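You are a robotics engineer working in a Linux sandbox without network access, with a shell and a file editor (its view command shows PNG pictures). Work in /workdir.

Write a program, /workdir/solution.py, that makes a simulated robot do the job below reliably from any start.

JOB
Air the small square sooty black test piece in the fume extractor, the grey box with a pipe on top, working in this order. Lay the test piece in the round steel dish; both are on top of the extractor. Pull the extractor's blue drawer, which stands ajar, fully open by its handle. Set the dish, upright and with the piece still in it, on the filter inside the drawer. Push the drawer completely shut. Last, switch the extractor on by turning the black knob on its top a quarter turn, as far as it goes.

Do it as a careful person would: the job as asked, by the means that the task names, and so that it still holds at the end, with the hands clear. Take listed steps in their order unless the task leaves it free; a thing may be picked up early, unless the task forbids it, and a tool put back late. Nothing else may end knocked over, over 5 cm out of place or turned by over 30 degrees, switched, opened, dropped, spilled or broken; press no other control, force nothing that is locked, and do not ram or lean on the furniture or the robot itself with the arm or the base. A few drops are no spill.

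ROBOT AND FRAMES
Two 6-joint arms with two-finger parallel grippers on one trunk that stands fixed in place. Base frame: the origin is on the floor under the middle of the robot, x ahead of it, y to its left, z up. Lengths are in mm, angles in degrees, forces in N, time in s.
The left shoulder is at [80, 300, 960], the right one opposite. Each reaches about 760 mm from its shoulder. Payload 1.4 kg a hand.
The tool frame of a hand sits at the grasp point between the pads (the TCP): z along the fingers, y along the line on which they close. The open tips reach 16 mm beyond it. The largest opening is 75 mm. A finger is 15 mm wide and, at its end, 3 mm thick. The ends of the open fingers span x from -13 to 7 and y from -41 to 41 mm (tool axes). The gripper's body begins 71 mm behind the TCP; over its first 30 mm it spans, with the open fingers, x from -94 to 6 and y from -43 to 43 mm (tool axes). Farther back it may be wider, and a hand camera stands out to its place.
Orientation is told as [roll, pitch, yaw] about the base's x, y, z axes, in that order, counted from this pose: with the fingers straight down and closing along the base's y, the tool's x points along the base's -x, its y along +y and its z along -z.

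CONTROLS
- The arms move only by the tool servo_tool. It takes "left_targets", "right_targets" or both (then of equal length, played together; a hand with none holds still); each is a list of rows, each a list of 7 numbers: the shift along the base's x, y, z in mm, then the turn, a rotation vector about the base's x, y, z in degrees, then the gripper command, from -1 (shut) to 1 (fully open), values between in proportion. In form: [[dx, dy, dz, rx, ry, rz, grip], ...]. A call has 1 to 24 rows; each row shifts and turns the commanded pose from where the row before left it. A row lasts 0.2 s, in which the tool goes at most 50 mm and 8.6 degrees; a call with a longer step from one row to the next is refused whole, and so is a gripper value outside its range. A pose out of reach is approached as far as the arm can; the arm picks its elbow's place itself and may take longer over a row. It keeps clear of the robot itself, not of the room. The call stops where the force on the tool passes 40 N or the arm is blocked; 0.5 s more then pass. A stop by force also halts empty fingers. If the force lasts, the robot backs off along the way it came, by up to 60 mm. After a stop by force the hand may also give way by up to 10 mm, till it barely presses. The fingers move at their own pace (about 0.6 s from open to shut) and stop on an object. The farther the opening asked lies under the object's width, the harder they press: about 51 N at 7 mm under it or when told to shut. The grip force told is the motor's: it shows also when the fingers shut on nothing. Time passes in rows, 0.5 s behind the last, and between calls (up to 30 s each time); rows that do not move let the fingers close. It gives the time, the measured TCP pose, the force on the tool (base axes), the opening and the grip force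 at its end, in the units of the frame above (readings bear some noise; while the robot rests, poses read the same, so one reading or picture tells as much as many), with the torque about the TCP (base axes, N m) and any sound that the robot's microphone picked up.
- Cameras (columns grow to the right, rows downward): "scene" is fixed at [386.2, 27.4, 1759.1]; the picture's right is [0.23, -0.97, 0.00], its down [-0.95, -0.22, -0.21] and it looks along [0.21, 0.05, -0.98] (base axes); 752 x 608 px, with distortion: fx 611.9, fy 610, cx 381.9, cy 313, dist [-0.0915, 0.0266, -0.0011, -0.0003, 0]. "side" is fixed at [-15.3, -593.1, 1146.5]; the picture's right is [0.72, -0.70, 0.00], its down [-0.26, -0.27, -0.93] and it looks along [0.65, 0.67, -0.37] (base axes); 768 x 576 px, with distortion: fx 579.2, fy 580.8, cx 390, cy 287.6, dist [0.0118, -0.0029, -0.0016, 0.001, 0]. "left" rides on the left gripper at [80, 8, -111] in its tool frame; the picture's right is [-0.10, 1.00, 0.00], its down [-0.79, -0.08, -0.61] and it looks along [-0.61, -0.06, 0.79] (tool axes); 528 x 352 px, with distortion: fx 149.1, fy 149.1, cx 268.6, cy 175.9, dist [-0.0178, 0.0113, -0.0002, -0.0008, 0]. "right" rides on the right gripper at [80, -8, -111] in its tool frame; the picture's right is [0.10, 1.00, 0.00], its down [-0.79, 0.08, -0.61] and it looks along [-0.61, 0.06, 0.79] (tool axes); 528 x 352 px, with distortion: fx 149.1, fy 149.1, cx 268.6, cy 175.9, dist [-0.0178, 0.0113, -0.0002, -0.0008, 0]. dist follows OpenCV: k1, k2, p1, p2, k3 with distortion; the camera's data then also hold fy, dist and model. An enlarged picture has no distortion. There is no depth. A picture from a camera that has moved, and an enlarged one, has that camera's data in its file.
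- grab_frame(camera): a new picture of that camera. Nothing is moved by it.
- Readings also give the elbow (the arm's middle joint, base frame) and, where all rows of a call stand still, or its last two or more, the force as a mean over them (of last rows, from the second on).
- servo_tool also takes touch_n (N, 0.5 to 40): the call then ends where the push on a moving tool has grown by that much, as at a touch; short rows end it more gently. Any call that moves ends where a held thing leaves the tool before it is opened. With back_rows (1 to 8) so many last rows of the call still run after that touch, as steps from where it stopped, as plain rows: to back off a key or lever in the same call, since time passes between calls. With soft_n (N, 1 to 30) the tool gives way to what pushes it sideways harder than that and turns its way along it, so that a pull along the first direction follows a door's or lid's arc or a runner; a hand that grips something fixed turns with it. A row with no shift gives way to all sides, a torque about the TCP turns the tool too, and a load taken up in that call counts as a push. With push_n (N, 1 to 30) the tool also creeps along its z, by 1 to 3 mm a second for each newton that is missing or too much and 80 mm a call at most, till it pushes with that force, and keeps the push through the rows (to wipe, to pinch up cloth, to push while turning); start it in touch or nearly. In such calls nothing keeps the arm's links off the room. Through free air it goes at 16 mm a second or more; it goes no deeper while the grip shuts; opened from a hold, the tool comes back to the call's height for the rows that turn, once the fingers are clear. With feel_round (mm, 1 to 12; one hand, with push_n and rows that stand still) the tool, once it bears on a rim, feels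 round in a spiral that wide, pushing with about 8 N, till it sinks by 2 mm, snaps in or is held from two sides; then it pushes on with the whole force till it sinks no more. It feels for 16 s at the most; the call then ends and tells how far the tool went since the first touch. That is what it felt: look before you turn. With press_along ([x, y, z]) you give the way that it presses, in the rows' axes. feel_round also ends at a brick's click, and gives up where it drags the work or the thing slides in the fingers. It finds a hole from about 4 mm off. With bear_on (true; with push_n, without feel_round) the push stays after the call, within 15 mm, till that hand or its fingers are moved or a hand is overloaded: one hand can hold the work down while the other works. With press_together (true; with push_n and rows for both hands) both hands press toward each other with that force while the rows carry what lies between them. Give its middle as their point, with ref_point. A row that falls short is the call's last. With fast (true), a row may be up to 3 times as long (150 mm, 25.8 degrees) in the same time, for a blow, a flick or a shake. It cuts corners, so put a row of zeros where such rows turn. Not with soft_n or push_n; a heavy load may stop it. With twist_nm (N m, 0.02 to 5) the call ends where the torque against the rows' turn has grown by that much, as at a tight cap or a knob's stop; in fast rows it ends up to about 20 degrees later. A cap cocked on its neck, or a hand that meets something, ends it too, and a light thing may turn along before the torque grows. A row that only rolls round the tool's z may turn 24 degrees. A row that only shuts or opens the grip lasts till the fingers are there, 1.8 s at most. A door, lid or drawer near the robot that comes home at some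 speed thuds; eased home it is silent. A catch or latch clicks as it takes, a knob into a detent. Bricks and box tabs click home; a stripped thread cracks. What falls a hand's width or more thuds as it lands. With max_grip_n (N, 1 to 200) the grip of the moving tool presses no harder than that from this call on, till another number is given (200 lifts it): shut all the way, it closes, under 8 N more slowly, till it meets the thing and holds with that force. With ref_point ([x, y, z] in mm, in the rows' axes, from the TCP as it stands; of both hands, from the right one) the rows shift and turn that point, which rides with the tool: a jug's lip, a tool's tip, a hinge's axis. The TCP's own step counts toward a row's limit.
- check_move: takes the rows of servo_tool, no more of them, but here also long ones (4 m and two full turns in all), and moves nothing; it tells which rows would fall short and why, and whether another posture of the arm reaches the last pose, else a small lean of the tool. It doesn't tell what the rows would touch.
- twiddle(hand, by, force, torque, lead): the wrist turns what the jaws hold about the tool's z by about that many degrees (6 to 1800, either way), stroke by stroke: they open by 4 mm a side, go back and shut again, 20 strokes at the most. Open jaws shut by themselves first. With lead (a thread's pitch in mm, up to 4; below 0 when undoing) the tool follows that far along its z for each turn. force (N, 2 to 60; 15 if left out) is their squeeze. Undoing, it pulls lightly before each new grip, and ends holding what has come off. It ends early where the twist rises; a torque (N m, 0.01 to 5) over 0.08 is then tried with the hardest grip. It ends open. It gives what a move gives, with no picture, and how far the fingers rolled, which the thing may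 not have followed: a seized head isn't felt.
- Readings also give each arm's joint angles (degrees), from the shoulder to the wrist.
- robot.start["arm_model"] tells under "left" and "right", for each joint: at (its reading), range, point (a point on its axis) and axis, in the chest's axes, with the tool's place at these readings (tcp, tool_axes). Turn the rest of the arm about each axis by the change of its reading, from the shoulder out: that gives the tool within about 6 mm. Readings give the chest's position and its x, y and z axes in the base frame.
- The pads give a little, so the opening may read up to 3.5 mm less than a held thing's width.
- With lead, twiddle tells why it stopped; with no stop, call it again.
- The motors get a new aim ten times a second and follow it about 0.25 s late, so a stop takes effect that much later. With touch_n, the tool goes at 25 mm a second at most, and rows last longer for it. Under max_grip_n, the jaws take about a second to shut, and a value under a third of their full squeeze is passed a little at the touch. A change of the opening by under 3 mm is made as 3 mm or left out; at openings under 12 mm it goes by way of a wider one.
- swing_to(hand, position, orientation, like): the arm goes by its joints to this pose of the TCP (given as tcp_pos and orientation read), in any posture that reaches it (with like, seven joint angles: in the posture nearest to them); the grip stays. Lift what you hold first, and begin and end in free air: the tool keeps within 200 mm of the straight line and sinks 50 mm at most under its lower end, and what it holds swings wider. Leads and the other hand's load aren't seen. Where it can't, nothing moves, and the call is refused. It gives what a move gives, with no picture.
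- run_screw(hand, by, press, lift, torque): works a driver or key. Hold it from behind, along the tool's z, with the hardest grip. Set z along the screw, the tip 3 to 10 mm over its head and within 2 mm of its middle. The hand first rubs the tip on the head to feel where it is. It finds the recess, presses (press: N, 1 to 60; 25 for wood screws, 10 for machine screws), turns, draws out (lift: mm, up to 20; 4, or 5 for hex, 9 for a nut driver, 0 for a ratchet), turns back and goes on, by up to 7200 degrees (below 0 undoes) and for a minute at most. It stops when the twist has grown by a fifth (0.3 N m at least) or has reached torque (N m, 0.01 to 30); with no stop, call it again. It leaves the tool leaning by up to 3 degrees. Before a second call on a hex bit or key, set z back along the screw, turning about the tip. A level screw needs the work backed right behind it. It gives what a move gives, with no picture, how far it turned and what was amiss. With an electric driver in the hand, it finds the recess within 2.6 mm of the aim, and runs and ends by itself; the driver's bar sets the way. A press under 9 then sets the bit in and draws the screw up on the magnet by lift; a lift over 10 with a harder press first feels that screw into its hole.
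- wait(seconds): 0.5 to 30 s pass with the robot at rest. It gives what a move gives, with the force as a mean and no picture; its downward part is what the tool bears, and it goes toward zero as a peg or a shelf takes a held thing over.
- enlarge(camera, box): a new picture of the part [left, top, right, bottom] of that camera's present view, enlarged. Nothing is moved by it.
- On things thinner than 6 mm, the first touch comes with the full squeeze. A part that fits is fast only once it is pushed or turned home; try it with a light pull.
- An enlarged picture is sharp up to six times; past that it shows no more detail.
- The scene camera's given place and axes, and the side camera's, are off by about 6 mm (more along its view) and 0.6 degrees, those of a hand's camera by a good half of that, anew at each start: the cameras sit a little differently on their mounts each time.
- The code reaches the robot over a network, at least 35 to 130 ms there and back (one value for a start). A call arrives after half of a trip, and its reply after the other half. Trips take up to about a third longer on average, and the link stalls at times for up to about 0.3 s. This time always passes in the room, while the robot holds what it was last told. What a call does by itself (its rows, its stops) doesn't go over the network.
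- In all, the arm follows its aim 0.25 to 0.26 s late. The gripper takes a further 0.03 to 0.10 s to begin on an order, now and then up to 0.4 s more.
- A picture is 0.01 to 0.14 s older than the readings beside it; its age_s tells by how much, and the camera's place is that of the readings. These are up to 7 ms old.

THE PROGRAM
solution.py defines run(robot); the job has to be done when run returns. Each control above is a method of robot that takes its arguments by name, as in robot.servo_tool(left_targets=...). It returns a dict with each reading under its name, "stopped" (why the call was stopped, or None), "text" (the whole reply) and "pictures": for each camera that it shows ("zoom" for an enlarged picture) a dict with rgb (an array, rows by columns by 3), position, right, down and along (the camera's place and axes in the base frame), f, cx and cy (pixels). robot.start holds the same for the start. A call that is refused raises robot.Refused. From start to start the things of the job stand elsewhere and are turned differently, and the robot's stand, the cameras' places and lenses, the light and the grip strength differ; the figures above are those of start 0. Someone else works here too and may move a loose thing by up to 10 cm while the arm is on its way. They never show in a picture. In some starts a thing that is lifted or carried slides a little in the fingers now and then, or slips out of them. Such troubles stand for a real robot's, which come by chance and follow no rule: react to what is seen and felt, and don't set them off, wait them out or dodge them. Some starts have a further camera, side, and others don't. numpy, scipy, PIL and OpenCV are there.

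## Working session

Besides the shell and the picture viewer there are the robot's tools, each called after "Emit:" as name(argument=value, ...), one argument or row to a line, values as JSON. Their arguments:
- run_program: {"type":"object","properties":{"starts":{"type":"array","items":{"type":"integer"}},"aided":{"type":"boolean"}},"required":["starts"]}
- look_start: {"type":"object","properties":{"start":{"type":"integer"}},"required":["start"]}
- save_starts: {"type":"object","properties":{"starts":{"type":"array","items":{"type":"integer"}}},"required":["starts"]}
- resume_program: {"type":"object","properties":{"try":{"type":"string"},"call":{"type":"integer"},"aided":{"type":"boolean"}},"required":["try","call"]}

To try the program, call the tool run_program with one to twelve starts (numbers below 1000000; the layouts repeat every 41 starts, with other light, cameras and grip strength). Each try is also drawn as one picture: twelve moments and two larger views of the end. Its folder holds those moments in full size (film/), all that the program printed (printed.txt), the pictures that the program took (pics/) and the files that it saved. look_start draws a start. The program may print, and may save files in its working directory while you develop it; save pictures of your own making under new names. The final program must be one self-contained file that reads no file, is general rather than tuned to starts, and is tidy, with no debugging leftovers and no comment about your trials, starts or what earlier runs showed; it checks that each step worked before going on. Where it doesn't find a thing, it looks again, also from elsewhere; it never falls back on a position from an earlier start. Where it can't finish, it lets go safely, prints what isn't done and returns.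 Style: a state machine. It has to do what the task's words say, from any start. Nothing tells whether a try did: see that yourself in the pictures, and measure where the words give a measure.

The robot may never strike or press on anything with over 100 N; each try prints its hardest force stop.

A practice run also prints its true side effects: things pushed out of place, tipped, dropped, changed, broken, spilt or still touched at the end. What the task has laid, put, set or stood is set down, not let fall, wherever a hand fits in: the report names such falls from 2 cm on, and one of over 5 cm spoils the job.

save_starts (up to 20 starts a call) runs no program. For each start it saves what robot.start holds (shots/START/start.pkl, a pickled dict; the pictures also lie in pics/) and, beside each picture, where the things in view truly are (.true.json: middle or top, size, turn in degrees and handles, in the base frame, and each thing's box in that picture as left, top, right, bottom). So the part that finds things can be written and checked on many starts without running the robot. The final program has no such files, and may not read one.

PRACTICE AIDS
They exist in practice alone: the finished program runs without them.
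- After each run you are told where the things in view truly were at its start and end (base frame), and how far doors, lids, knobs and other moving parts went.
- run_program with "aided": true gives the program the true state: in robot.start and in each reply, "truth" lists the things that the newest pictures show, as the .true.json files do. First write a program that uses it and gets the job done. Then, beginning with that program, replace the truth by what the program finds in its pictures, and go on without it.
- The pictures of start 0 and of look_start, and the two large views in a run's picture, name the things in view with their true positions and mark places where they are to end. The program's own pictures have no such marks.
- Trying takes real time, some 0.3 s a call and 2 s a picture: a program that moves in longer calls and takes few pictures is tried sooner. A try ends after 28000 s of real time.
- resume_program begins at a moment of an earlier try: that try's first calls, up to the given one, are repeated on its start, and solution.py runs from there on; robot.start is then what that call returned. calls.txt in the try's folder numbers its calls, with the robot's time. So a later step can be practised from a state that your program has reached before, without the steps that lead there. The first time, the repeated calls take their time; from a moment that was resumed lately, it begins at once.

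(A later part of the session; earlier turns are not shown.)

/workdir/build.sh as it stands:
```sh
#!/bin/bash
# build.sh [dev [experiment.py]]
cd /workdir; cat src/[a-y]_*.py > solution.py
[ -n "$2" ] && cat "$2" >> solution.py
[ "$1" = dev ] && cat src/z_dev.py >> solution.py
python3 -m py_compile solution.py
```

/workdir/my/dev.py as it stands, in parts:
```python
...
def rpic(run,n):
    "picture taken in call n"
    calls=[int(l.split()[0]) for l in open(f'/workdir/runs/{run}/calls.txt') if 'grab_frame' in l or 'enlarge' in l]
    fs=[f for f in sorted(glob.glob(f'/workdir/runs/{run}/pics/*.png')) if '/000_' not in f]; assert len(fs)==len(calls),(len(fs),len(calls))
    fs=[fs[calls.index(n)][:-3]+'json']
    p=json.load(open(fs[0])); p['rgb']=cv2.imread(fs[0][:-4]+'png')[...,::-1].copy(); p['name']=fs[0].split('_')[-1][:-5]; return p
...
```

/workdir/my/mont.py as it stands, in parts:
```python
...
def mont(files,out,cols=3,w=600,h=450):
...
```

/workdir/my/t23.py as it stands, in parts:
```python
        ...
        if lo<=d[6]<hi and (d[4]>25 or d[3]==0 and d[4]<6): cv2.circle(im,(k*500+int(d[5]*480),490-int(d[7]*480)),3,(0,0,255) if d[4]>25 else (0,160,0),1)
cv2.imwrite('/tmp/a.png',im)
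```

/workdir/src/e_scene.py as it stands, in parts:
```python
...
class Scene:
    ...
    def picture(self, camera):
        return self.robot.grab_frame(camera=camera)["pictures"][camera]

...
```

Emit:
run_program(
  starts=[200,201,202,203,204,205,206,207,208,209,210,211],
)

```text
start 200: the program ran to its end; ended at 273 s after 148 calls; force stops 0; side effects: none; picture: runs/022_start200/film.png
truly, at the start (base frame, mm): sooty test piece middle [726.0, 322.0, 804.0], turned 4.0 degrees; steel parts dish middle [662.0, 105.0, 821.0], turned 121.0 degrees; filter drawer middle [582.0, -68.0, 607.0], slid to 60.0 (shut 0.0, open 300.0); used filter middle [658.0, 7.0, 584.0], turned -45.0 degrees; extractor switch middle [552.0, 85.0, 811.0], turned to 0.0 degrees (shut 0.0, open 90.0); fire extinguisher middle [190.0, -615.0, 809.0], turned -135.0 degrees
truly, at the end (base frame, mm): sooty test piece middle [708.0, 45.0, 623.0], turned -30.0 degrees; steel parts dish middle [706.0, 48.0, 626.0], turned 110.0 degrees; filter drawer middle [625.0, -26.0, 607.0], slid to -0.0 (shut 0.0, open 300.0); extractor switch middle [552.0, 85.0, 811.0], turned to 90.0 degrees (shut 0.0, open 90.0); fire extinguisher middle [190.0, -615.0, 809.0], turned -135.0 degrees
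truly, parts that move: filter drawer slides from 0 (shut) to 300 (open) mm: 60 at the start, -0 to 300 on the way, -0 at the end; extractor switch turns from 0 (shut) to 90 (open) degrees: 0 at the start, 0 to 90 on the way, 90 at the end
The job is done.

start 201: the program ran to its end; ended at 334 s after 177 calls; force stops 0; side effects: none; picture: runs/022_start201/film.png
truly, at the start (base frame, mm): sooty test piece middle [767.0, 169.0, 804.0], turned 142.0 degrees; steel parts dish middle [628.0, 40.0, 821.0], turned -72.0 degrees; filter drawer middle [547.0, -104.0, 607.0], slid to 60.0 (shut 0.0, open 300.0); used filter middle [622.0, -28.0, 584.0], turned -45.0 degrees; extractor switch middle [516.0, 50.0, 811.0], turned to 0.0 degrees (shut 0.0, open 90.0)
truly, at the end (base frame, mm): sooty test piece middle [672.0, 14.0, 623.0], turned 131.0 degrees; steel parts dish middle [670.0, 14.0, 626.0], turned -98.0 degrees; filter drawer middle [589.0, -61.0, 607.0], slid to -0.0 (shut 0.0, open 300.0); used filter middle [665.0, 14.0, 584.0], turned -45.0 degrees; extractor switch middle [517.0, 49.0, 811.0], turned to 90.0 degrees (shut 0.0, open 90.0)
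truly, parts that move: filter drawer slides from 0 (shut) to 300 (open) mm: 60 at the start, -0 to 300 on the way, -0 at the end; extractor switch turns from 0 (shut) to 90 (open) degrees: 0 at the start, 0 to 90 on the way, 90 at the end
The job is done.

start 202: the program ran to its end; ended at 259 s after 142 calls; force stops 0; side effects: none; picture: runs/022_start202/film.png
truly, at the start (base frame, mm): sooty test piece middle [676.0, 266.0, 804.0], turned 112.0 degrees; steel parts dish middle [708.0, 21.0, 821.0], turned -164.0 degrees; filter drawer middle [582.0, -68.0, 607.0], slid to 60.0 (shut 0.0, open 300.0); used filter middle [658.0, 7.0, 584.0], turned -45.0 degrees; extractor switch middle [552.0, 85.0, 811.0], turned to 0.0 degrees (shut 0.0, open 90.0); fire extinguisher middle [190.0, -615.0, 809.0], turned -135.0 degrees
truly, at the end (base frame, mm): filter drawer middle [625.0, -26.0, 607.0], slid to -0.0 (shut 0.0, open 300.0); used filter middle [700.0, 49.0, 584.0], turned -45.0 degrees; extractor switch middle [552.0, 85.0, 811.0], turned to 90.0 degrees (shut 0.0, open 90.0); fire extinguisher middle [190.0, -615.0, 809.0], turned -135.0 degrees
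truly, parts that move: filter drawer slides from 0 (shut) to 300 (open) mm: 60 at the start, -0 to 300 on the way, -0 at the end; extractor switch turns from 0 (shut) to 90 (open) degrees: 0 at the start, 0 to 90 on the way, 90 at the end
The job is done.

start 203: the program ran to its end; ended at 260 s after 140 calls; force stops 0; side effects: none; picture: runs/022_start203/film.png
truly, at the start (base frame, mm): sooty test piece middle [716.0, 206.0, 804.0], turned -110.0 degrees; steel parts dish middle [608.0, 21.0, 821.0], turned -41.0 degrees; filter drawer middle [511.0, -68.0, 607.0], slid to 60.0 (shut 0.0, open 300.0); used filter middle [587.0, 7.0, 584.0], turned -45.0 degrees; extractor switch middle [481.0, 85.0, 811.0], turned to 0.0 degrees (shut 0.0, open 90.0)
truly, at the end (base frame, mm): filter drawer middle [554.0, -26.0, 607.0], slid to 0.0 (shut 0.0, open 300.0); used filter middle [629.0, 49.0, 584.0], turned -45.0 degrees; extractor switch middle [481.0, 85.0, 811.0], turned to 90.0 degrees (shut 0.0, open 90.0); fire extinguisher middle [119.0, -615.0, 809.0], turned -135.0 degrees
truly, parts that move: filter drawer slides from 0 (shut) to 300 (open) mm: 60 at the start, -0 to 300 on the way, 0 at the end; extractor switch turns from 0 (shut) to 90 (open) degrees: 0 at the start, 0 to 90 on the way, 90 at the end
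The job is done.

start 204: the program ran to its end; ended at 269 s after 143 calls; force stops 0; side effects: none; picture: runs/022_start204/film.png
truly, at the start (base frame, mm): sooty test piece middle [743.0, 292.0, 804.0], turned -68.0 degrees; steel parts dish middle [631.0, 49.0, 821.0], turned -159.0 degrees; filter drawer middle [582.0, -68.0, 607.0], slid to 60.0 (shut 0.0, open 300.0); used filter middle [658.0, 7.0, 584.0], turned -45.0 degrees; extractor switch middle [552.0, 85.0, 811.0], turned to 0.0 degrees (shut 0.0, open 90.0); fire extinguisher middle [190.0, -615.0, 809.0], turned -135.0 degrees
truly, at the end (base frame, mm): sooty test piece middle [704.0, 47.0, 623.0], turned -143.0 degrees; steel parts dish middle [701.0, 53.0, 626.0], turned 174.0 degrees; filter drawer middle [625.0, -26.0, 607.0], slid to -0.0 (shut 0.0, open 300.0); used filter middle [700.0, 49.0, 584.0], turned -45.0 degrees; extractor switch middle [552.0, 85.0, 811.0], turned to 90.0 degrees (shut 0.0, open 90.0); fire extinguisher middle [190.0, -615.0, 809.0], turned -135.0 degrees
truly, parts that move: filter drawer slides from 0 (shut) to 300 (open) mm: 60 at the start, -0 to 300 on the way, -0 at the end; extractor switch turns from 0 (shut) to 90 (open) degrees: 0 at the start, 0 to 90 on the way, 90 at the end
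The job is done.

start 205: the program ran to its end; ended at 283 s after 152 calls; force stops 0; side effects: none; picture: runs/022_start205/film.png
truly, at the start (base frame, mm): sooty test piece middle [761.0, 263.0, 804.0], turned -6.0 degrees; steel parts dish middle [655.0, 67.0, 821.0], turned -40.0 degrees; filter drawer middle [617.0, -33.0, 607.0], slid to 60.0 (shut 0.0, open 300.0); used filter middle [693.0, 42.0, 584.0], turned -45.0 degrees; extractor switch middle [587.0, 121.0, 811.0], turned to 0.0 degrees (shut 0.0, open 90.0); fire extinguisher middle [225.0, -580.0, 809.0], turned -135.0 degrees
truly, at the end (base frame, mm): sooty test piece middle [745.0, 82.0, 623.0], turned -18.0 degrees; steel parts dish middle [741.0, 84.0, 626.0], turned -37.0 degrees; filter drawer middle [660.0, 9.0, 607.0], slid to -0.0 (shut 0.0, open 300.0); used filter middle [735.0, 85.0, 584.0], turned -45.0 degrees; extractor switch middle [587.0, 120.0, 811.0], turned to 90.0 degrees (shut 0.0, open 90.0); fire extinguisher middle [225.0, -580.0, 809.0], turned -135.0 degrees
truly, parts that move: filter drawer slides from 0 (shut) to 300 (open) mm: 60 at the start, -0 to 300 on the way, -0 at the end; extractor switch turns from 0 (shut) to 90 (open) degrees: 0 at the start, 0 to 90 on the way, 90 at the end
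The job is done.

start 206: the program ran to its end; ended at 307 s after 164 calls; force stops 0; side effects: none; picture: runs/022_start206/film.png
truly, at the start (base frame, mm): sooty test piece middle [767.0, 267.0, 804.0], turned 170.0 degrees; steel parts dish middle [658.0, 168.0, 821.0], turned -69.0 degrees; filter drawer middle [582.0, -68.0, 607.0], slid to 60.0 (shut 0.0, open 300.0); used filter middle [658.0, 7.0, 584.0], turned -45.0 degrees; extractor switch middle [552.0, 85.0, 811.0], turned to 0.0 degrees (shut 0.0, open 90.0); fire extinguisher middle [190.0, -615.0, 809.0], turned -135.0 degrees
truly, at the end (base frame, mm): sooty test piece middle [706.0, 47.0, 623.0], turned 146.0 degrees; steel parts dish middle [705.0, 48.0, 626.0], turned -92.0 degrees; filter drawer middle [625.0, -26.0, 607.0], slid to -0.0 (shut 0.0, open 300.0); used filter middle [700.0, 49.0, 584.0], turned -45.0 degrees; extractor switch middle [552.0, 85.0, 811.0], turned to 90.0 degrees (shut 0.0, open 90.0); fire extinguisher middle [190.0, -615.0, 809.0], turned -135.0 degrees
truly, parts that move: filter drawer slides from 0 (shut) to 300 (open) mm: 60 at the start, -0 to 300 on the way, -0 at the end; extractor switch turns from 0 (shut) to 90 (open) degrees: 0 at the start, 0 to 90 on the way, 90 at the end
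The job is done.

start 207: the program ran to its end; ended at 264 s after 140 calls; force stops 0; side effects: none; picture: runs/022_start207/film.png
truly, at the start (base frame, mm): sooty test piece middle [761.0, 320.0, 804.0], turned 97.0 degrees; steel parts dish middle [660.0, 168.0, 821.0], turned -68.0 degrees; filter drawer middle [582.0, -68.0, 607.0], slid to 60.0 (shut 0.0, open 300.0); used filter middle [658.0, 7.0, 584.0], turned -45.0 degrees; extractor switch middle [552.0, 85.0, 811.0], turned to 0.0 degrees (shut 0.0, open 90.0); fire extinguisher middle [190.0, -615.0, 809.0], turned -135.0 degrees
truly, at the end (base frame, mm): sooty test piece middle [700.0, 51.0, 623.0], turned 50.0 degrees; steel parts dish middle [703.0, 51.0, 626.0], turned -95.0 degrees; filter drawer middle [625.0, -26.0, 607.0], slid to -0.0 (shut 0.0, open 300.0); used filter middle [700.0, 49.0, 584.0], turned -45.0 degrees; extractor switch middle [552.0, 85.0, 811.0], turned to 90.0 degrees (shut 0.0, open 90.0); fire extinguisher middle [190.0, -615.0, 809.0], turned -135.0 degrees
truly, parts that move: filter drawer slides from 0 (shut) to 300 (open) mm: 60 at the start, -0 to 300 on the way, -0 at the end; extractor switch turns from 0 (shut) to 90 (open) degrees: 0 at the start, 0 to 90 on the way, 90 at the end
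The job is done.

start 208: the program ran to its end; ended at 255 s after 139 calls; force stops 0; side effects: none; picture: runs/022_start208/film.png
truly, at the start (base frame, mm): sooty test piece middle [610.0, 287.0, 804.0], turned -32.0 degrees; steel parts dish middle [602.0, 87.0, 821.0], turned 63.0 degrees; filter drawer middle [441.0, -68.0, 607.0], slid to 60.0 (shut 0.0, open 300.0); used filter middle [516.0, 7.0, 584.0], turned -45.0 degrees; extractor switch middle [410.0, 85.0, 811.0], turned to 0.0 degrees (shut 0.0, open 90.0)
truly, at the end (base frame, mm): filter drawer middle [483.0, -26.0, 607.0], slid to -0.0 (shut 0.0, open 300.0); used filter middle [559.0, 49.0, 584.0], turned -45.0 degrees; extractor switch middle [411.0, 85.0, 811.0], turned to 89.5 degrees (shut 0.0, open 90.0)
truly, parts that move: filter drawer slides from 0 (shut) to 300 (open) mm: 60 at the start, -0 to 300 on the way, -0 at the end; extractor switch turns from 0 (shut) to 90 (open) degrees: 0 at the start, 0 to 90 on the way, 89.5 at the end
The job is done.

start 209: the program ran to its end; ended at 267 s after 146 calls; force stops 0; side effects: none; picture: runs/022_start209/film.png
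truly, at the start (base frame, mm): sooty test piece middle [673.0, 221.0, 804.0], turned -91.0 degrees; steel parts dish middle [626.0, 59.0, 821.0], turned 130.0 degrees; filter drawer middle [511.0, -68.0, 607.0], slid to 60.0 (shut 0.0, open 300.0); used filter middle [587.0, 7.0, 584.0], turned -45.0 degrees; extractor switch middle [481.0, 85.0, 811.0], turned to 0.0 degrees (shut 0.0, open 90.0); fire extinguisher middle [119.0, -615.0, 809.0], turned -135.0 degrees
truly, at the end (base frame, mm): sooty test piece middle [646.0, 37.0, 623.0], turned -99.0 degrees; steel parts dish middle [638.0, 40.0, 626.0], turned 143.0 degrees; filter drawer middle [554.0, -26.0, 607.0], slid to 0.0 (shut 0.0, open 300.0); used filter middle [629.0, 49.0, 584.0], turned -45.0 degrees; extractor switch middle [481.0, 85.0, 811.0], turned to 90.0 degrees (shut 0.0, open 90.0); fire extinguisher middle [119.0, -615.0, 809.0], turned -135.0 degrees
truly, parts that move: filter drawer slides from 0 (shut) to 300 (open) mm: 60 at the start, -0 to 300 on the way, 0 at the end; extractor switch turns from 0 (shut) to 90 (open) degrees: 0 at the start, 0 to 90 on the way, 90 at the end
The job is done.

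start 210: the program ran to its end; ended at 301 s after 162 calls; force stops 0; side effects: none; picture: runs/022_start210/film.png
truly, at the start (base frame, mm): sooty test piece middle [725.0, 185.0, 804.0], turned -89.0 degrees; steel parts dish middle [642.0, 64.0, 821.0], turned 137.0 degrees; filter drawer middle [511.0, -68.0, 607.0], slid to 60.0 (shut 0.0, open 300.0); used filter middle [587.0, 7.0, 584.0], turned -45.0 degrees; extractor switch middle [481.0, 85.0, 811.0], turned to 0.0 degrees (shut 0.0, open 90.0)
truly, at the end (base frame, mm): filter drawer middle [554.0, -26.0, 607.0], slid to 0.3 (shut 0.0, open 300.0); used filter middle [629.0, 49.0, 584.0], turned -45.0 degrees; extractor switch middle [481.0, 85.0, 811.0], turned to 90.0 degrees (shut 0.0, open 90.0); fire extinguisher middle [119.0, -615.0, 809.0], turned -135.0 degrees
truly, parts that move: filter drawer slides from 0 (shut) to 300 (open) mm: 60 at the start, -0 to 300 on the way, 0.3 at the end; extractor switch turns from 0 (shut) to 90 (open) degrees: 0 at the start, 0 to 90 on the way, 90 at the end
TAKE_PIECE: the left arm was stopped: stopped in row 13 (left hand): the held thing left the tool; the commanded pose is now the measured one
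The job is done.

start 211: the program ran to its end; ended at 308 s after 165 calls; force stops 0; side effects: none; picture: runs/022_start211/film.png
truly, at the start (base frame, mm): sooty test piece middle [781.0, 247.0, 804.0], turned -122.0 degrees; steel parts dish middle [652.0, 173.0, 821.0], turned 112.0 degrees; filter drawer middle [617.0, -33.0, 607.0], slid to 60.0 (shut 0.0, open 300.0); used filter middle [693.0, 42.0, 584.0], turned -45.0 degrees; extractor switch middle [587.0, 121.0, 811.0], turned to 0.0 degrees (shut 0.0, open 90.0); fire extinguisher middle [225.0, -580.0, 809.0], turned -135.0 degrees
truly, at the end (base frame, mm): sooty test piece middle [744.0, 82.0, 623.0], turned -115.0 degrees; steel parts dish middle [741.0, 82.0, 626.0], turned 99.0 degrees; filter drawer middle [660.0, 9.0, 607.0], slid to 0.2 (shut 0.0, open 300.0); used filter middle [735.0, 85.0, 584.0], turned -45.0 degrees; extractor switch middle [587.0, 120.0, 811.0], turned to 90.0 degrees (shut 0.0, open 90.0); fire extinguisher middle [225.0, -580.0, 809.0], turned -135.0 degrees
truly, parts that move: filter drawer slides from 0 (shut) to 300 (open) mm: 60 at the start, -0 to 300 on the way, 0.2 at the end; extractor switch turns from 0 (shut) to 90 (open) degrees: 0 at the start, 0 to 90 on the way, 90 at the end
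The job is done.
```

```bash
cd /workdir/my && ls ../runs/022_start202/film; cat mont.py; cat > chk.py <<'EOF'
# chk.py run... : the program's last picture before it goes to shut the drawer (the drawer zoom), and the one after
import sys,glob,cv2,numpy as np
from mont import mont
ims=[]
for run in sys.argv[1:]:
    L=[l for l in open(f'/workdir/runs/{run}/calls.txt') if 'grab_frame' in l or 'enlarge' in l]
    fs=[f for f in sorted(glob.glob(f'/workdir/runs/{run}/pics/*.png')) if '/000_' not in f]
    z=[(int(l.split()[0]),f) for l,f in zip(L,fs) if 'enlarge' in l]
    groups=[[z[0]]]
    for a in z[1:]:
        if a[0]==groups[-1][-1][0]+1: groups[-1].append(a)
        else: groups.append([a])
    k=max(i for i,g in enumerate(groups[:-2]) if len(g)>=3)
    for n,f in (groups[k][-1],groups[k+1][0]):
        im=cv2.imread(f)[...,::-1].copy(); cv2.putText(im,f'{run[9:]} #{n}',(10,60),0,2,(255,255,0),4); ims.append(im)
mont(ims,'/tmp/a.png',4,380,330)
EOF
python3 chk.py 022_start202 022_start203 022_start208 022_start210
```

```text
00_0s.png
01_13s.png
02_34s.png
03_52s.png
04_72s.png
05_91s.png
06_110s.png
07_139s.png
08_166s.png
09_196s.png
10_232s.png
11_259s.png
import sys
from PIL import Image, ImageDraw
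def mont(files,out,cols=3,w=600,h=450):
    n=len(files); rows=(n+cols-1)//cols
    W=Image.new('RGB',(cols*w,rows*h))
    for k,f in enumerate(files):
        im=Image.open(f).convert('RGB') if isinstance(f,str) else Image.fromarray(f)
        s=min(w/im.width,h/im.height); im=im.resize((int(im.width*s),int(im.height*s)),Image.LANCZOS)
        if isinstance(f,str): ImageDraw.Draw(im).text((3,3),f[-34:],fill=(255,255,0))
        W.paste(im,((k%cols)*w,(k//cols)*h))
    W.save(out)
if __name__=='__main__':
    mont(sys.argv[5:],sys.argv[1],int(sys.argv[2]),int(sys.argv[3]),int(sys.argv[4]))
```

View /tmp/a.png

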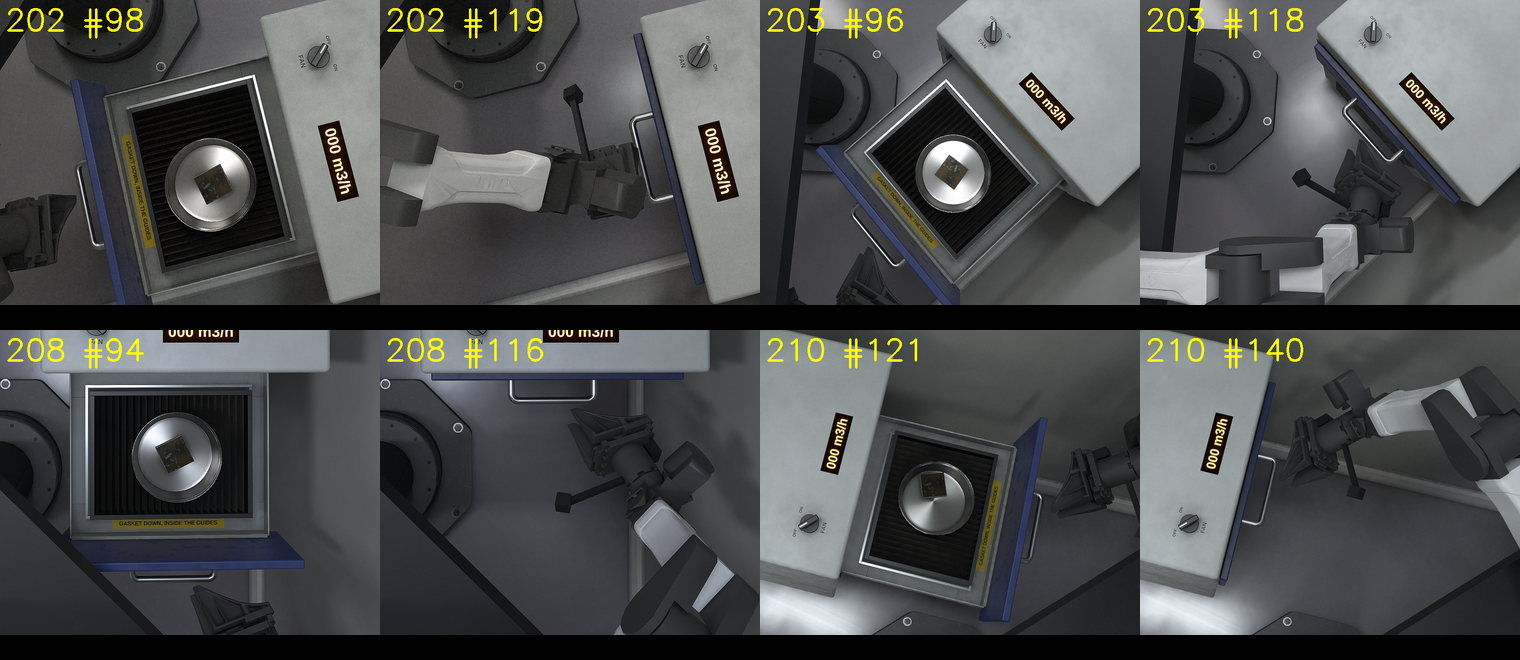

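Emit:
run_program(
  starts=[212,213,214,215,216,217,218,219,220,221,222,223],
)

```text
start 212: the program ran to its end; ended at 272 s after 145 calls; force stops 0; side effects: none; picture: runs/023_start212/film.png
truly, at the start (base frame, mm): sooty test piece middle [653.0, 251.0, 804.0], turned -158.0 degrees; steel parts dish middle [682.0, 83.0, 821.0], turned 120.0 degrees; filter drawer middle [582.0, -68.0, 607.0], slid to 60.0 (shut 0.0, open 300.0); used filter middle [658.0, 7.0, 584.0], turned -45.0 degrees; extractor switch middle [552.0, 85.0, 811.0], turned to 0.0 degrees (shut 0.0, open 90.0); fire extinguisher middle [190.0, -615.0, 809.0], turned -135.0 degrees
truly, at the end (base frame, mm): sooty test piece middle [700.0, 49.0, 623.0], turned 160.0 degrees; steel parts dish middle [701.0, 51.0, 626.0], turned 119.0 degrees; filter drawer middle [625.0, -26.0, 607.0], slid to -0.0 (shut 0.0, open 300.0); used filter middle [700.0, 49.0, 584.0], turned -45.0 degrees; extractor switch middle [552.0, 85.0, 811.0], turned to 90.0 degrees (shut 0.0, open 90.0); fire extinguisher middle [190.0, -615.0, 809.0], turned -135.0 degrees
truly, parts that move: filter drawer slides from 0 (shut) to 300 (open) mm: 60 at the start, -0 to 300 on the way, -0 at the end; extractor switch turns from 0 (shut) to 90 (open) degrees: 0 at the start, 0 to 90 on the way, 90 at the end
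The job is done.

start 213: the program ran to its end; ended at 269 s after 138 calls; force stops 0; side effects: none; picture: runs/023_start213/film.png
truly, at the start (base frame, mm): sooty test piece middle [679.0, 243.0, 804.0], turned 74.0 degrees; steel parts dish middle [591.0, 47.0, 821.0], turned 97.0 degrees; filter drawer middle [547.0, -104.0, 607.0], slid to 60.0 (shut 0.0, open 300.0); used filter middle [622.0, -28.0, 584.0], turned -45.0 degrees; extractor switch middle [516.0, 50.0, 811.0], turned to 0.0 degrees (shut 0.0, open 90.0); fire extinguisher middle [154.0, -650.0, 809.0], turned -135.0 degrees
truly, at the end (base frame, mm): sooty test piece middle [672.0, 8.0, 623.0], turned 52.0 degrees; steel parts dish middle [672.0, 9.0, 626.0], turned 85.0 degrees; filter drawer middle [589.0, -61.0, 607.0], slid to -0.0 (shut 0.0, open 300.0); used filter middle [665.0, 14.0, 584.0], turned -45.0 degrees; extractor switch middle [517.0, 49.0, 811.0], turned to 90.0 degrees (shut 0.0, open 90.0)
truly, parts that move: filter drawer slides from 0 (shut) to 300 (open) mm: 60 at the start, -0 to 300 on the way, -0 at the end; extractor switch turns from 0 (shut) to 90 (open) degrees: 0 at the start, 0 to 90 on the way, 90 at the end
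The job is done.

start 214: the program ran to its end; ended at 281 s after 149 calls; force stops 0; side effects: none; picture: runs/023_start214/film.png
truly, at the start (base frame, mm): sooty test piece middle [713.0, 315.0, 804.0], turned -43.0 degrees; steel parts dish middle [706.0, 72.0, 821.0], turned 136.0 degrees; filter drawer middle [582.0, -68.0, 607.0], slid to 60.0 (shut 0.0, open 300.0); used filter middle [658.0, 7.0, 584.0], turned -45.0 degrees; extractor switch middle [552.0, 85.0, 811.0], turned to 0.0 degrees (shut 0.0, open 90.0); fire extinguisher middle [190.0, -615.0, 809.0], turned -135.0 degrees
truly, at the end (base frame, mm): sooty test piece middle [714.0, 37.0, 623.0], turned -7.0 degrees; steel parts dish middle [712.0, 37.0, 626.0], turned 147.0 degrees; filter drawer middle [625.0, -26.0, 607.0], slid to -0.0 (shut 0.0, open 300.0); used filter middle [700.0, 49.0, 584.0], turned -45.0 degrees; extractor switch middle [552.0, 85.0, 811.0], turned to 90.0 degrees (shut 0.0, open 90.0); fire extinguisher middle [190.0, -615.0, 809.0], turned -135.0 degrees
truly, parts that move: filter drawer slides from 0 (shut) to 300 (open) mm: 60 at the start, -0 to 300 on the way, -0 at the end; extractor switch turns from 0 (shut) to 90 (open) degrees: 0 at the start, 0 to 90 on the way, 90 at the end
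The job is done.

start 215: the program ran to its end; ended at 357 s after 185 calls; force stops 0; side effects: none; picture: runs/023_start215/film.png
truly, at the start (base frame, mm): sooty test piece middle [786.0, 261.0, 804.0], turned -169.0 degrees; steel parts dish middle [700.0, 99.0, 821.0], turned -46.0 degrees; filter drawer middle [617.0, -33.0, 607.0], slid to 60.0 (shut 0.0, open 300.0); used filter middle [693.0, 42.0, 584.0], turned -45.0 degrees; extractor switch middle [587.0, 121.0, 811.0], turned to 0.0 degrees (shut 0.0, open 90.0); fire extinguisher middle [225.0, -580.0, 809.0], turned -135.0 degrees
truly, at the end (base frame, mm): sooty test piece middle [755.0, 81.0, 623.0], turned 162.0 degrees; steel parts dish middle [742.0, 79.0, 626.0], turned -47.0 degrees; filter drawer middle [660.0, 9.0, 607.0], slid to -0.0 (shut 0.0, open 300.0); used filter middle [735.0, 85.0, 584.0], turned -45.0 degrees; extractor switch middle [587.0, 120.0, 811.0], turned to 89.6 degrees (shut 0.0, open 90.0); fire extinguisher middle [225.0, -580.0, 809.0], turned -135.0 degrees
truly, parts that move: filter drawer slides from 0 (shut) to 300 (open) mm: 60 at the start, -0 to 300 on the way, -0 at the end; extractor switch turns from 0 (shut) to 90 (open) degrees: 0 at the start, 0 to 90 on the way, 89.6 at the end
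SET_DISH: the left arm was stopped: stopped in row 6 (left hand): the held thing left the tool; the commanded pose is now the measured one
The job is done.

start 216: the program ran to its end; ended at 366 s after 197 calls; force stops 2, the hardest at 40 N; side effects: none; picture: runs/023_start216/film.png
truly, at the start (base frame, mm): sooty test piece middle [647.0, 235.0, 804.0], turned 140.0 degrees; steel parts dish middle [683.0, 21.0, 821.0], turned 99.0 degrees; filter drawer middle [582.0, -68.0, 607.0], slid to 60.0 (shut 0.0, open 300.0); used filter middle [658.0, 7.0, 584.0], turned -45.0 degrees; extractor switch middle [552.0, 85.0, 811.0], turned to 0.0 degrees (shut 0.0, open 90.0); fire extinguisher middle [190.0, -615.0, 809.0], turned -135.0 degrees
truly, at the end (base frame, mm): filter drawer middle [625.0, -26.0, 607.0], slid to -0.0 (shut 0.0, open 300.0); extractor switch middle [552.0, 85.0, 811.0], turned to 89.9 degrees (shut 0.0, open 90.0); fire extinguisher middle [190.0, -615.0, 809.0], turned -135.0 degrees
truly, parts that move: filter drawer slides from 0 (shut) to 300 (open) mm: 60 at the start, -0 to 300 on the way, -0 at the end; extractor switch turns from 0 (shut) to 90 (open) degrees: 0 at the start, 0 to 90 on the way, 89.9 at the end
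TAKE_DISH: the fingers don't hold the dish
TAKE_DISH: the fingers don't hold the dish
TAKE_DISH: the fingers don't hold the dish
The job is done.

start 217: the program ran to its end; ended at 262 s after 140 calls; force stops 0; side effects: none; picture: runs/023_start217/film.png
truly, at the start (base frame, mm): sooty test piece middle [767.0, 263.0, 804.0], turned -176.0 degrees; steel parts dish middle [638.0, 83.0, 821.0], turned -110.0 degrees; filter drawer middle [547.0, -33.0, 607.0], slid to 60.0 (shut 0.0, open 300.0); used filter middle [622.0, 42.0, 584.0], turned -45.0 degrees; extractor switch middle [516.0, 121.0, 811.0], turned to 0.0 degrees (shut 0.0, open 90.0); fire extinguisher middle [154.0, -580.0, 809.0], turned -135.0 degrees
truly, at the end (base frame, mm): sooty test piece middle [669.0, 80.0, 623.0], turned 152.0 degrees; steel parts dish middle [667.0, 85.0, 626.0], turned -114.0 degrees; filter drawer middle [589.0, 9.0, 607.0], slid to -0.0 (shut 0.0, open 300.0); used filter middle [665.0, 85.0, 584.0], turned -45.0 degrees; extractor switch middle [517.0, 120.0, 811.0], turned to 90.0 degrees (shut 0.0, open 90.0); fire extinguisher middle [154.0, -580.0, 809.0], turned -135.0 degrees
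truly, parts that move: filter drawer slides from 0 (shut) to 300 (open) mm: 60 at the start, -0 to 300 on the way, -0 at the end; extractor switch turns from 0 (shut) to 90 (open) degrees: 0 at the start, 0 to 90 on the way, 90 at the end
The job is done.

start 218: the program ran to its end; ended at 272 s after 142 calls; force stops 0; side effects: none; picture: runs/023_start218/film.png
truly, at the start (base frame, mm): sooty test piece middle [682.0, 231.0, 804.0], turned 35.0 degrees; steel parts dish middle [610.0, 99.0, 821.0], turned -132.0 degrees; filter drawer middle [441.0, -68.0, 607.0], slid to 60.0 (shut 0.0, open 300.0); used filter middle [516.0, 7.0, 584.0], turned -45.0 degrees; extractor switch middle [410.0, 85.0, 811.0], turned to 0.0 degrees (shut 0.0, open 90.0)
truly, at the end (base frame, mm): sooty test piece middle [569.0, 40.0, 623.0], turned 54.0 degrees; steel parts dish middle [563.0, 46.0, 626.0], turned -149.0 degrees; filter drawer middle [483.0, -26.0, 607.0], slid to -0.0 (shut 0.0, open 300.0); used filter middle [559.0, 49.0, 584.0], turned -45.0 degrees; extractor switch middle [411.0, 85.0, 811.0], turned to 89.4 degrees (shut 0.0, open 90.0)
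truly, parts that move: filter drawer slides from 0 (shut) to 300 (open) mm: 60 at the start, -0 to 300 on the way, -0 at the end; extractor switch turns from 0 (shut) to 90 (open) degrees: 0 at the start, 0 to 90 on the way, 89.4 at the end
The job is done.

start 219: the program ran to its end; ended at 275 s after 141 calls; force stops 0; side effects: none; picture: runs/023_start219/film.png
truly, at the start (base frame, mm): sooty test piece middle [730.0, 286.0, 804.0], turned 39.0 degrees; steel parts dish middle [612.0, 25.0, 821.0], turned -160.0 degrees; filter drawer middle [511.0, -68.0, 607.0], slid to 60.0 (shut 0.0, open 300.0); used filter middle [587.0, 7.0, 584.0], turned -45.0 degrees; extractor switch middle [481.0, 85.0, 811.0], turned to 0.0 degrees (shut 0.0, open 90.0); fire extinguisher middle [119.0, -615.0, 809.0], turned -135.0 degrees
truly, at the end (base frame, mm): sooty test piece middle [642.0, 38.0, 623.0], turned 51.0 degrees; steel parts dish middle [636.0, 42.0, 626.0], turned -154.0 degrees; filter drawer middle [554.0, -26.0, 607.0], slid to -0.0 (shut 0.0, open 300.0); used filter middle [629.0, 49.0, 584.0], turned -45.0 degrees; extractor switch middle [481.0, 85.0, 811.0], turned to 89.9 degrees (shut 0.0, open 90.0); fire extinguisher middle [119.0, -615.0, 809.0], turned -135.0 degrees
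truly, parts that move: filter drawer slides from 0 (shut) to 300 (open) mm: 60 at the start, -0 to 300 on the way, -0 at the end; extractor switch turns from 0 (shut) to 90 (open) degrees: 0 at the start, 0 to 90 on the way, 89.9 at the end
The job is done.

start 220: the program ran to its end; ended at 314 s after 151 calls; force stops 0; side effects: none; picture: runs/023_start220/film.png
truly, at the start (base frame, mm): sooty test piece middle [442.0, 661.0, 804.0], turned 75.0 degrees; steel parts dish middle [522.0, 520.0, 821.0], turned -13.0 degrees; filter drawer middle [510.0, 363.0, 607.0], slid to 60.0 (shut 0.0, open 300.0); used filter middle [510.0, 470.0, 584.0], turned 0.0 degrees; extractor switch middle [380.0, 450.0, 811.0], turned to 0.0 degrees (shut 0.0, open 90.0); fire extinguisher middle [619.0, -301.0, 809.0], turned -90.0 degrees
truly, at the end (base frame, mm): sooty test piece middle [508.0, 532.0, 623.0], turned -33.0 degrees; steel parts dish middle [510.0, 531.0, 626.0], turned -73.0 degrees; filter drawer middle [510.0, 423.0, 607.0], slid to -0.0 (shut 0.0, open 300.0); used filter middle [510.0, 530.0, 584.0], turned 0.0 degrees; extractor switch middle [380.0, 450.0, 811.0], turned to 89.9 degrees (shut 0.0, open 90.0); fire extinguisher middle [619.0, -301.0, 809.0], turned -90.0 degrees
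truly, parts that move: filter drawer slides from 0 (shut) to 300 (open) mm: 60 at the start, -0 to 300 on the way, -0 at the end; extractor switch turns from 0 (shut) to 90 (open) degrees: 0 at the start, 0 to 90 on the way, 89.9 at the end
The job is done.

start 221: the program ran to its end; ended at 259 s after 139 calls; force stops 0; side effects: none; picture: runs/023_start221/film.png
truly, at the start (base frame, mm): sooty test piece middle [711.0, 325.0, 804.0], turned -34.0 degrees; steel parts dish middle [591.0, 108.0, 821.0], turned 25.0 degrees; filter drawer middle [547.0, -33.0, 607.0], slid to 60.0 (shut 0.0, open 300.0); used filter middle [622.0, 42.0, 584.0], turned -45.0 degrees; extractor switch middle [516.0, 121.0, 811.0], turned to 0.5 degrees (shut 0.0, open 90.0); fire extinguisher middle [154.0, -580.0, 809.0], turned -135.0 degrees
truly, at the end (base frame, mm): sooty test piece middle [672.0, 76.0, 623.0], turned -70.0 degrees; steel parts dish middle [671.0, 79.0, 626.0], turned -24.0 degrees; filter drawer middle [589.0, 9.0, 607.0], slid to -0.0 (shut 0.0, open 300.0); used filter middle [665.0, 85.0, 584.0], turned -45.0 degrees; extractor switch middle [517.0, 120.0, 811.0], turned to 89.8 degrees (shut 0.0, open 90.0); fire extinguisher middle [154.0, -580.0, 809.0], turned -135.0 degrees
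truly, parts that move: filter drawer slides from 0 (shut) to 300 (open) mm: 60 at the start, -0 to 300 on the way, -0 at the end; extractor switch turns from 0 (shut) to 90 (open) degrees: 0.5 at the start, 0.5 to 90 on the way, 89.8 at the end
The job is done.

start 222: the program ran to its end; ended at 262 s after 138 calls; force stops 0; side effects: none; picture: runs/023_start222/film.png
truly, at the start (base frame, mm): sooty test piece middle [750.0, 216.0, 804.0], turned -29.0 degrees; steel parts dish middle [639.0, 58.0, 821.0], turned 155.0 degrees; filter drawer middle [511.0, -68.0, 607.0], slid to 60.0 (shut 0.0, open 300.0); used filter middle [587.0, 7.0, 584.0], turned -45.0 degrees; extractor switch middle [481.0, 85.0, 811.0], turned to 0.0 degrees (shut 0.0, open 90.0)
truly, at the end (base frame, mm): sooty test piece middle [640.0, 46.0, 623.0], turned -7.0 degrees; steel parts dish middle [633.0, 48.0, 626.0], turned 170.0 degrees; filter drawer middle [554.0, -26.0, 607.0], slid to -0.0 (shut 0.0, open 300.0); used filter middle [629.0, 49.0, 584.0], turned -45.0 degrees; extractor switch middle [481.0, 85.0, 811.0], turned to 89.8 degrees (shut 0.0, open 90.0)
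truly, parts that move: filter drawer slides from 0 (shut) to 300 (open) mm: 60 at the start, -0 to 300 on the way, -0 at the end; extractor switch turns from 0 (shut) to 90 (open) degrees: 0 at the start, 0 to 90 on the way, 89.8 at the end
The job is done.

start 223: the program ran to its end; ended at 271 s after 146 calls; force stops 0; side effects: none; picture: runs/023_start223/film.png
truly, at the start (base frame, mm): sooty test piece middle [713.0, 212.0, 804.0], turned 79.0 degrees; steel parts dish middle [584.0, 127.0, 821.0], turned 160.0 degrees; filter drawer middle [511.0, -68.0, 607.0], slid to 60.0 (shut 0.0, open 300.0); used filter middle [587.0, 7.0, 584.0], turned -45.0 degrees; extractor switch middle [481.0, 85.0, 811.0], turned to 0.0 degrees (shut 0.0, open 90.0)
truly, at the end (base frame, mm): filter drawer middle [554.0, -26.0, 607.0], slid to -0.0 (shut 0.0, open 300.0); used filter middle [629.0, 49.0, 584.0], turned -45.0 degrees; extractor switch middle [481.0, 85.0, 811.0], turned to 90.0 degrees (shut 0.0, open 90.0); fire extinguisher middle [119.0, -615.0, 809.0], turned -135.0 degrees
truly, parts that move: filter drawer slides from 0 (shut) to 300 (open) mm: 60 at the start, -0 to 300 on the way, -0 at the end; extractor switch turns from 0 (shut) to 90 (open) degrees: 0 at the start, 0 to 90 on the way, 90 at the end
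The job is done.
```

```bash
cd /workdir && cp solution.py my/solution_023.py; sed -n 58,135p runs/023_start216/calls.txt | cut -c1-150 | grep -v 'servo_tool' | cut -c1-60 | tr '\n' ';'; echo; sed -n 70,80p runs/023_start216/calls.txt | cut -c1-260; ls runs/023_start216/pics/*.png | xargs -n1 basename | tr '\n' ' '
```

```text
61 111.9 s enlarge;62 114.0 s enlarge;63 114.3 s enlarge;67 125.3 s grab_frame;70 127.8 s grab_frame;79 145.4 s enlarge;80 145.6 s enlarge;83 150.9 s grab_frame;86 155.5 s grab_frame;95 177.6 s enlarge;96 177.8 s enlarge;99 181.8 s grab_frame;102 186.4 s grab_frame;103 188.1 s enlarge;112 205.0 s enlarge;113 205.3 s enlarge;116 208.8 s grab_frame;119 211.3 s grab_frame;130 228.7 s grab_frame;134 238.6 s grab_frame;
70 127.8 s grab_frame
71 130.9 s servo_tool
72 132.6 s servo_tool
73 135.3 s servo_tool
74 137.6 s servo_tool
75 139.6 s servo_tool
76 141.5 s servo_tool
77 142.9 s servo_tool
78 145.2 s servo_tool
79 145.4 s enlarge
80 145.6 s enlarge
000_left.png 000_right.png 000_scene.png 001_scene.png 004_left.png 007_right.png 010_zoom.png 011_zoom.png 012_zoom.png 016_left.png 019_left.png 029_left.png 033_left.png 049_zoom.png 050_zoom.png 051_zoom.png 058_right.png 061_right.png 077_zoom.png 078_zoom.png 079_zoom.png 084_left.png 088_left.png 099_zoom.png 100_zoom.png 104_left.png 107_left.png 119_zoom.png 120_zoom.png 123_left.png 126_left.png 127_zoom.png 138_zoom.png 139_zoom.png 142_left.png 146_left.png 158_left.png 163_left.png 166_left.png 181_zoom.png 182_zoom.png 183_zoom.png 186_right.png 189_right.png 208_zoom.png 210_zoom.png 214_left.png 218_left.png 233_zoom.png 
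```

View /workdir/runs/023_start216/film.png

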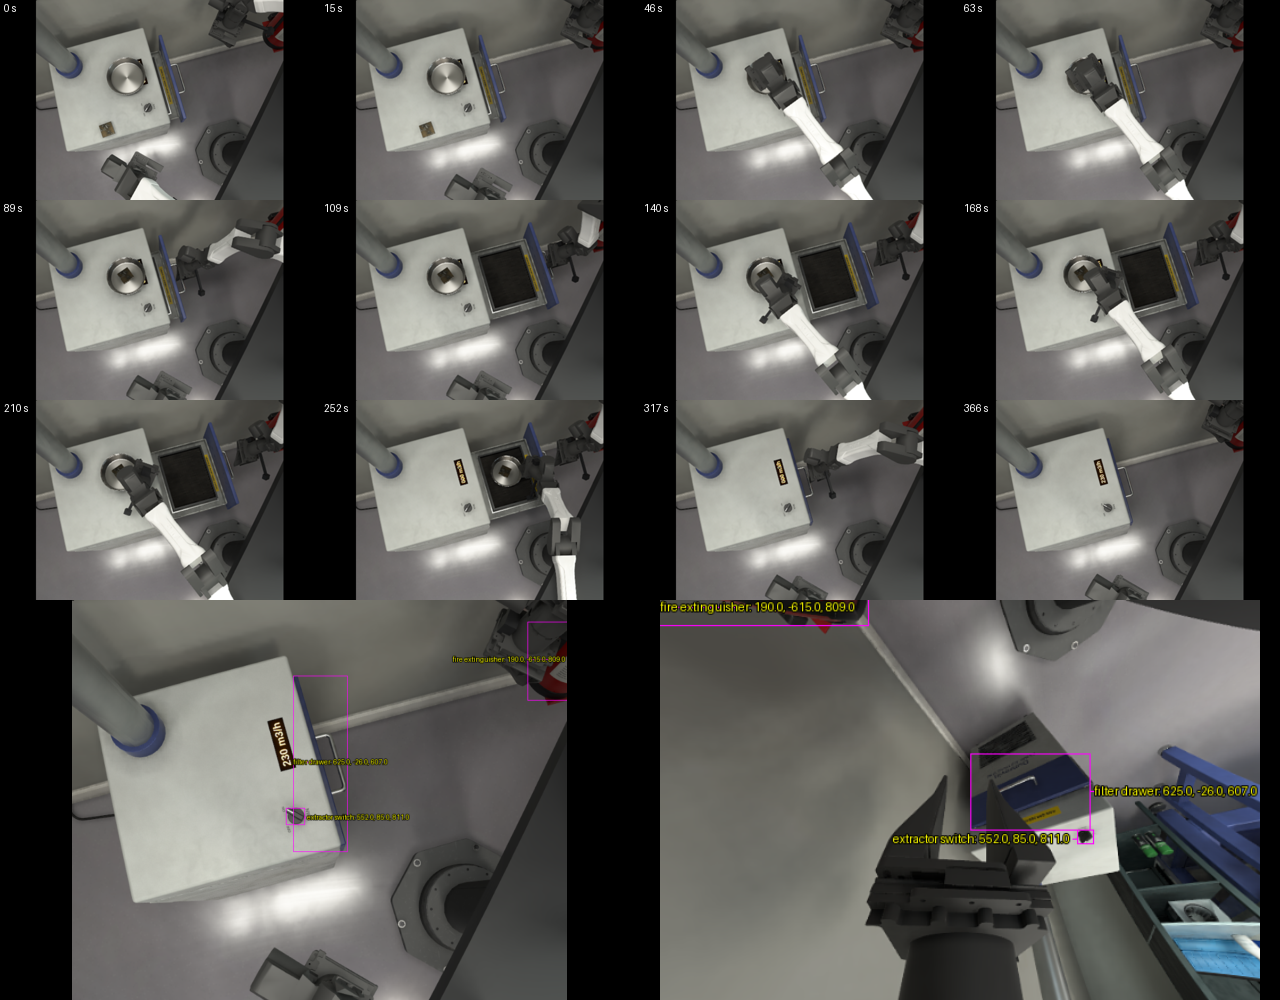

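```bash
cd /workdir && ./build.sh dev
```

```text
(no output)
```

Emit:
run_program(
  starts=[216],
  aided=true,
)

```text
start 216: the program ran to its end; ended at 273 s after 144 calls; force stops 0; side effects: none; picture: runs/024_start216/film.png
truly, at the start (base frame, mm): sooty test piece middle [647.0, 235.0, 804.0], turned 140.0 degrees; steel parts dish middle [683.0, 21.0, 821.0], turned 99.0 degrees; filter drawer middle [582.0, -68.0, 607.0], slid to 60.0 (shut 0.0, open 300.0); used filter middle [658.0, 7.0, 584.0], turned -45.0 degrees; extractor switch middle [552.0, 85.0, 811.0], turned to 0.0 degrees (shut 0.0, open 90.0); fire extinguisher middle [190.0, -615.0, 809.0], turned -135.0 degrees
truly, at the end (base frame, mm): filter drawer middle [625.0, -26.0, 607.0], slid to -0.0 (shut 0.0, open 300.0); extractor switch middle [552.0, 85.0, 811.0], turned to 90.0 degrees (shut 0.0, open 90.0); fire extinguisher middle [190.0, -615.0, 809.0], turned -135.0 degrees
truly, parts that move: filter drawer slides from 0 (shut) to 300 (open) mm: 60 at the start, -0 to 300 on the way, -0 at the end; extractor switch turns from 0 (shut) to 90 (open) degrees: 0 at the start, 0 to 90 on the way, 90 at the end
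```

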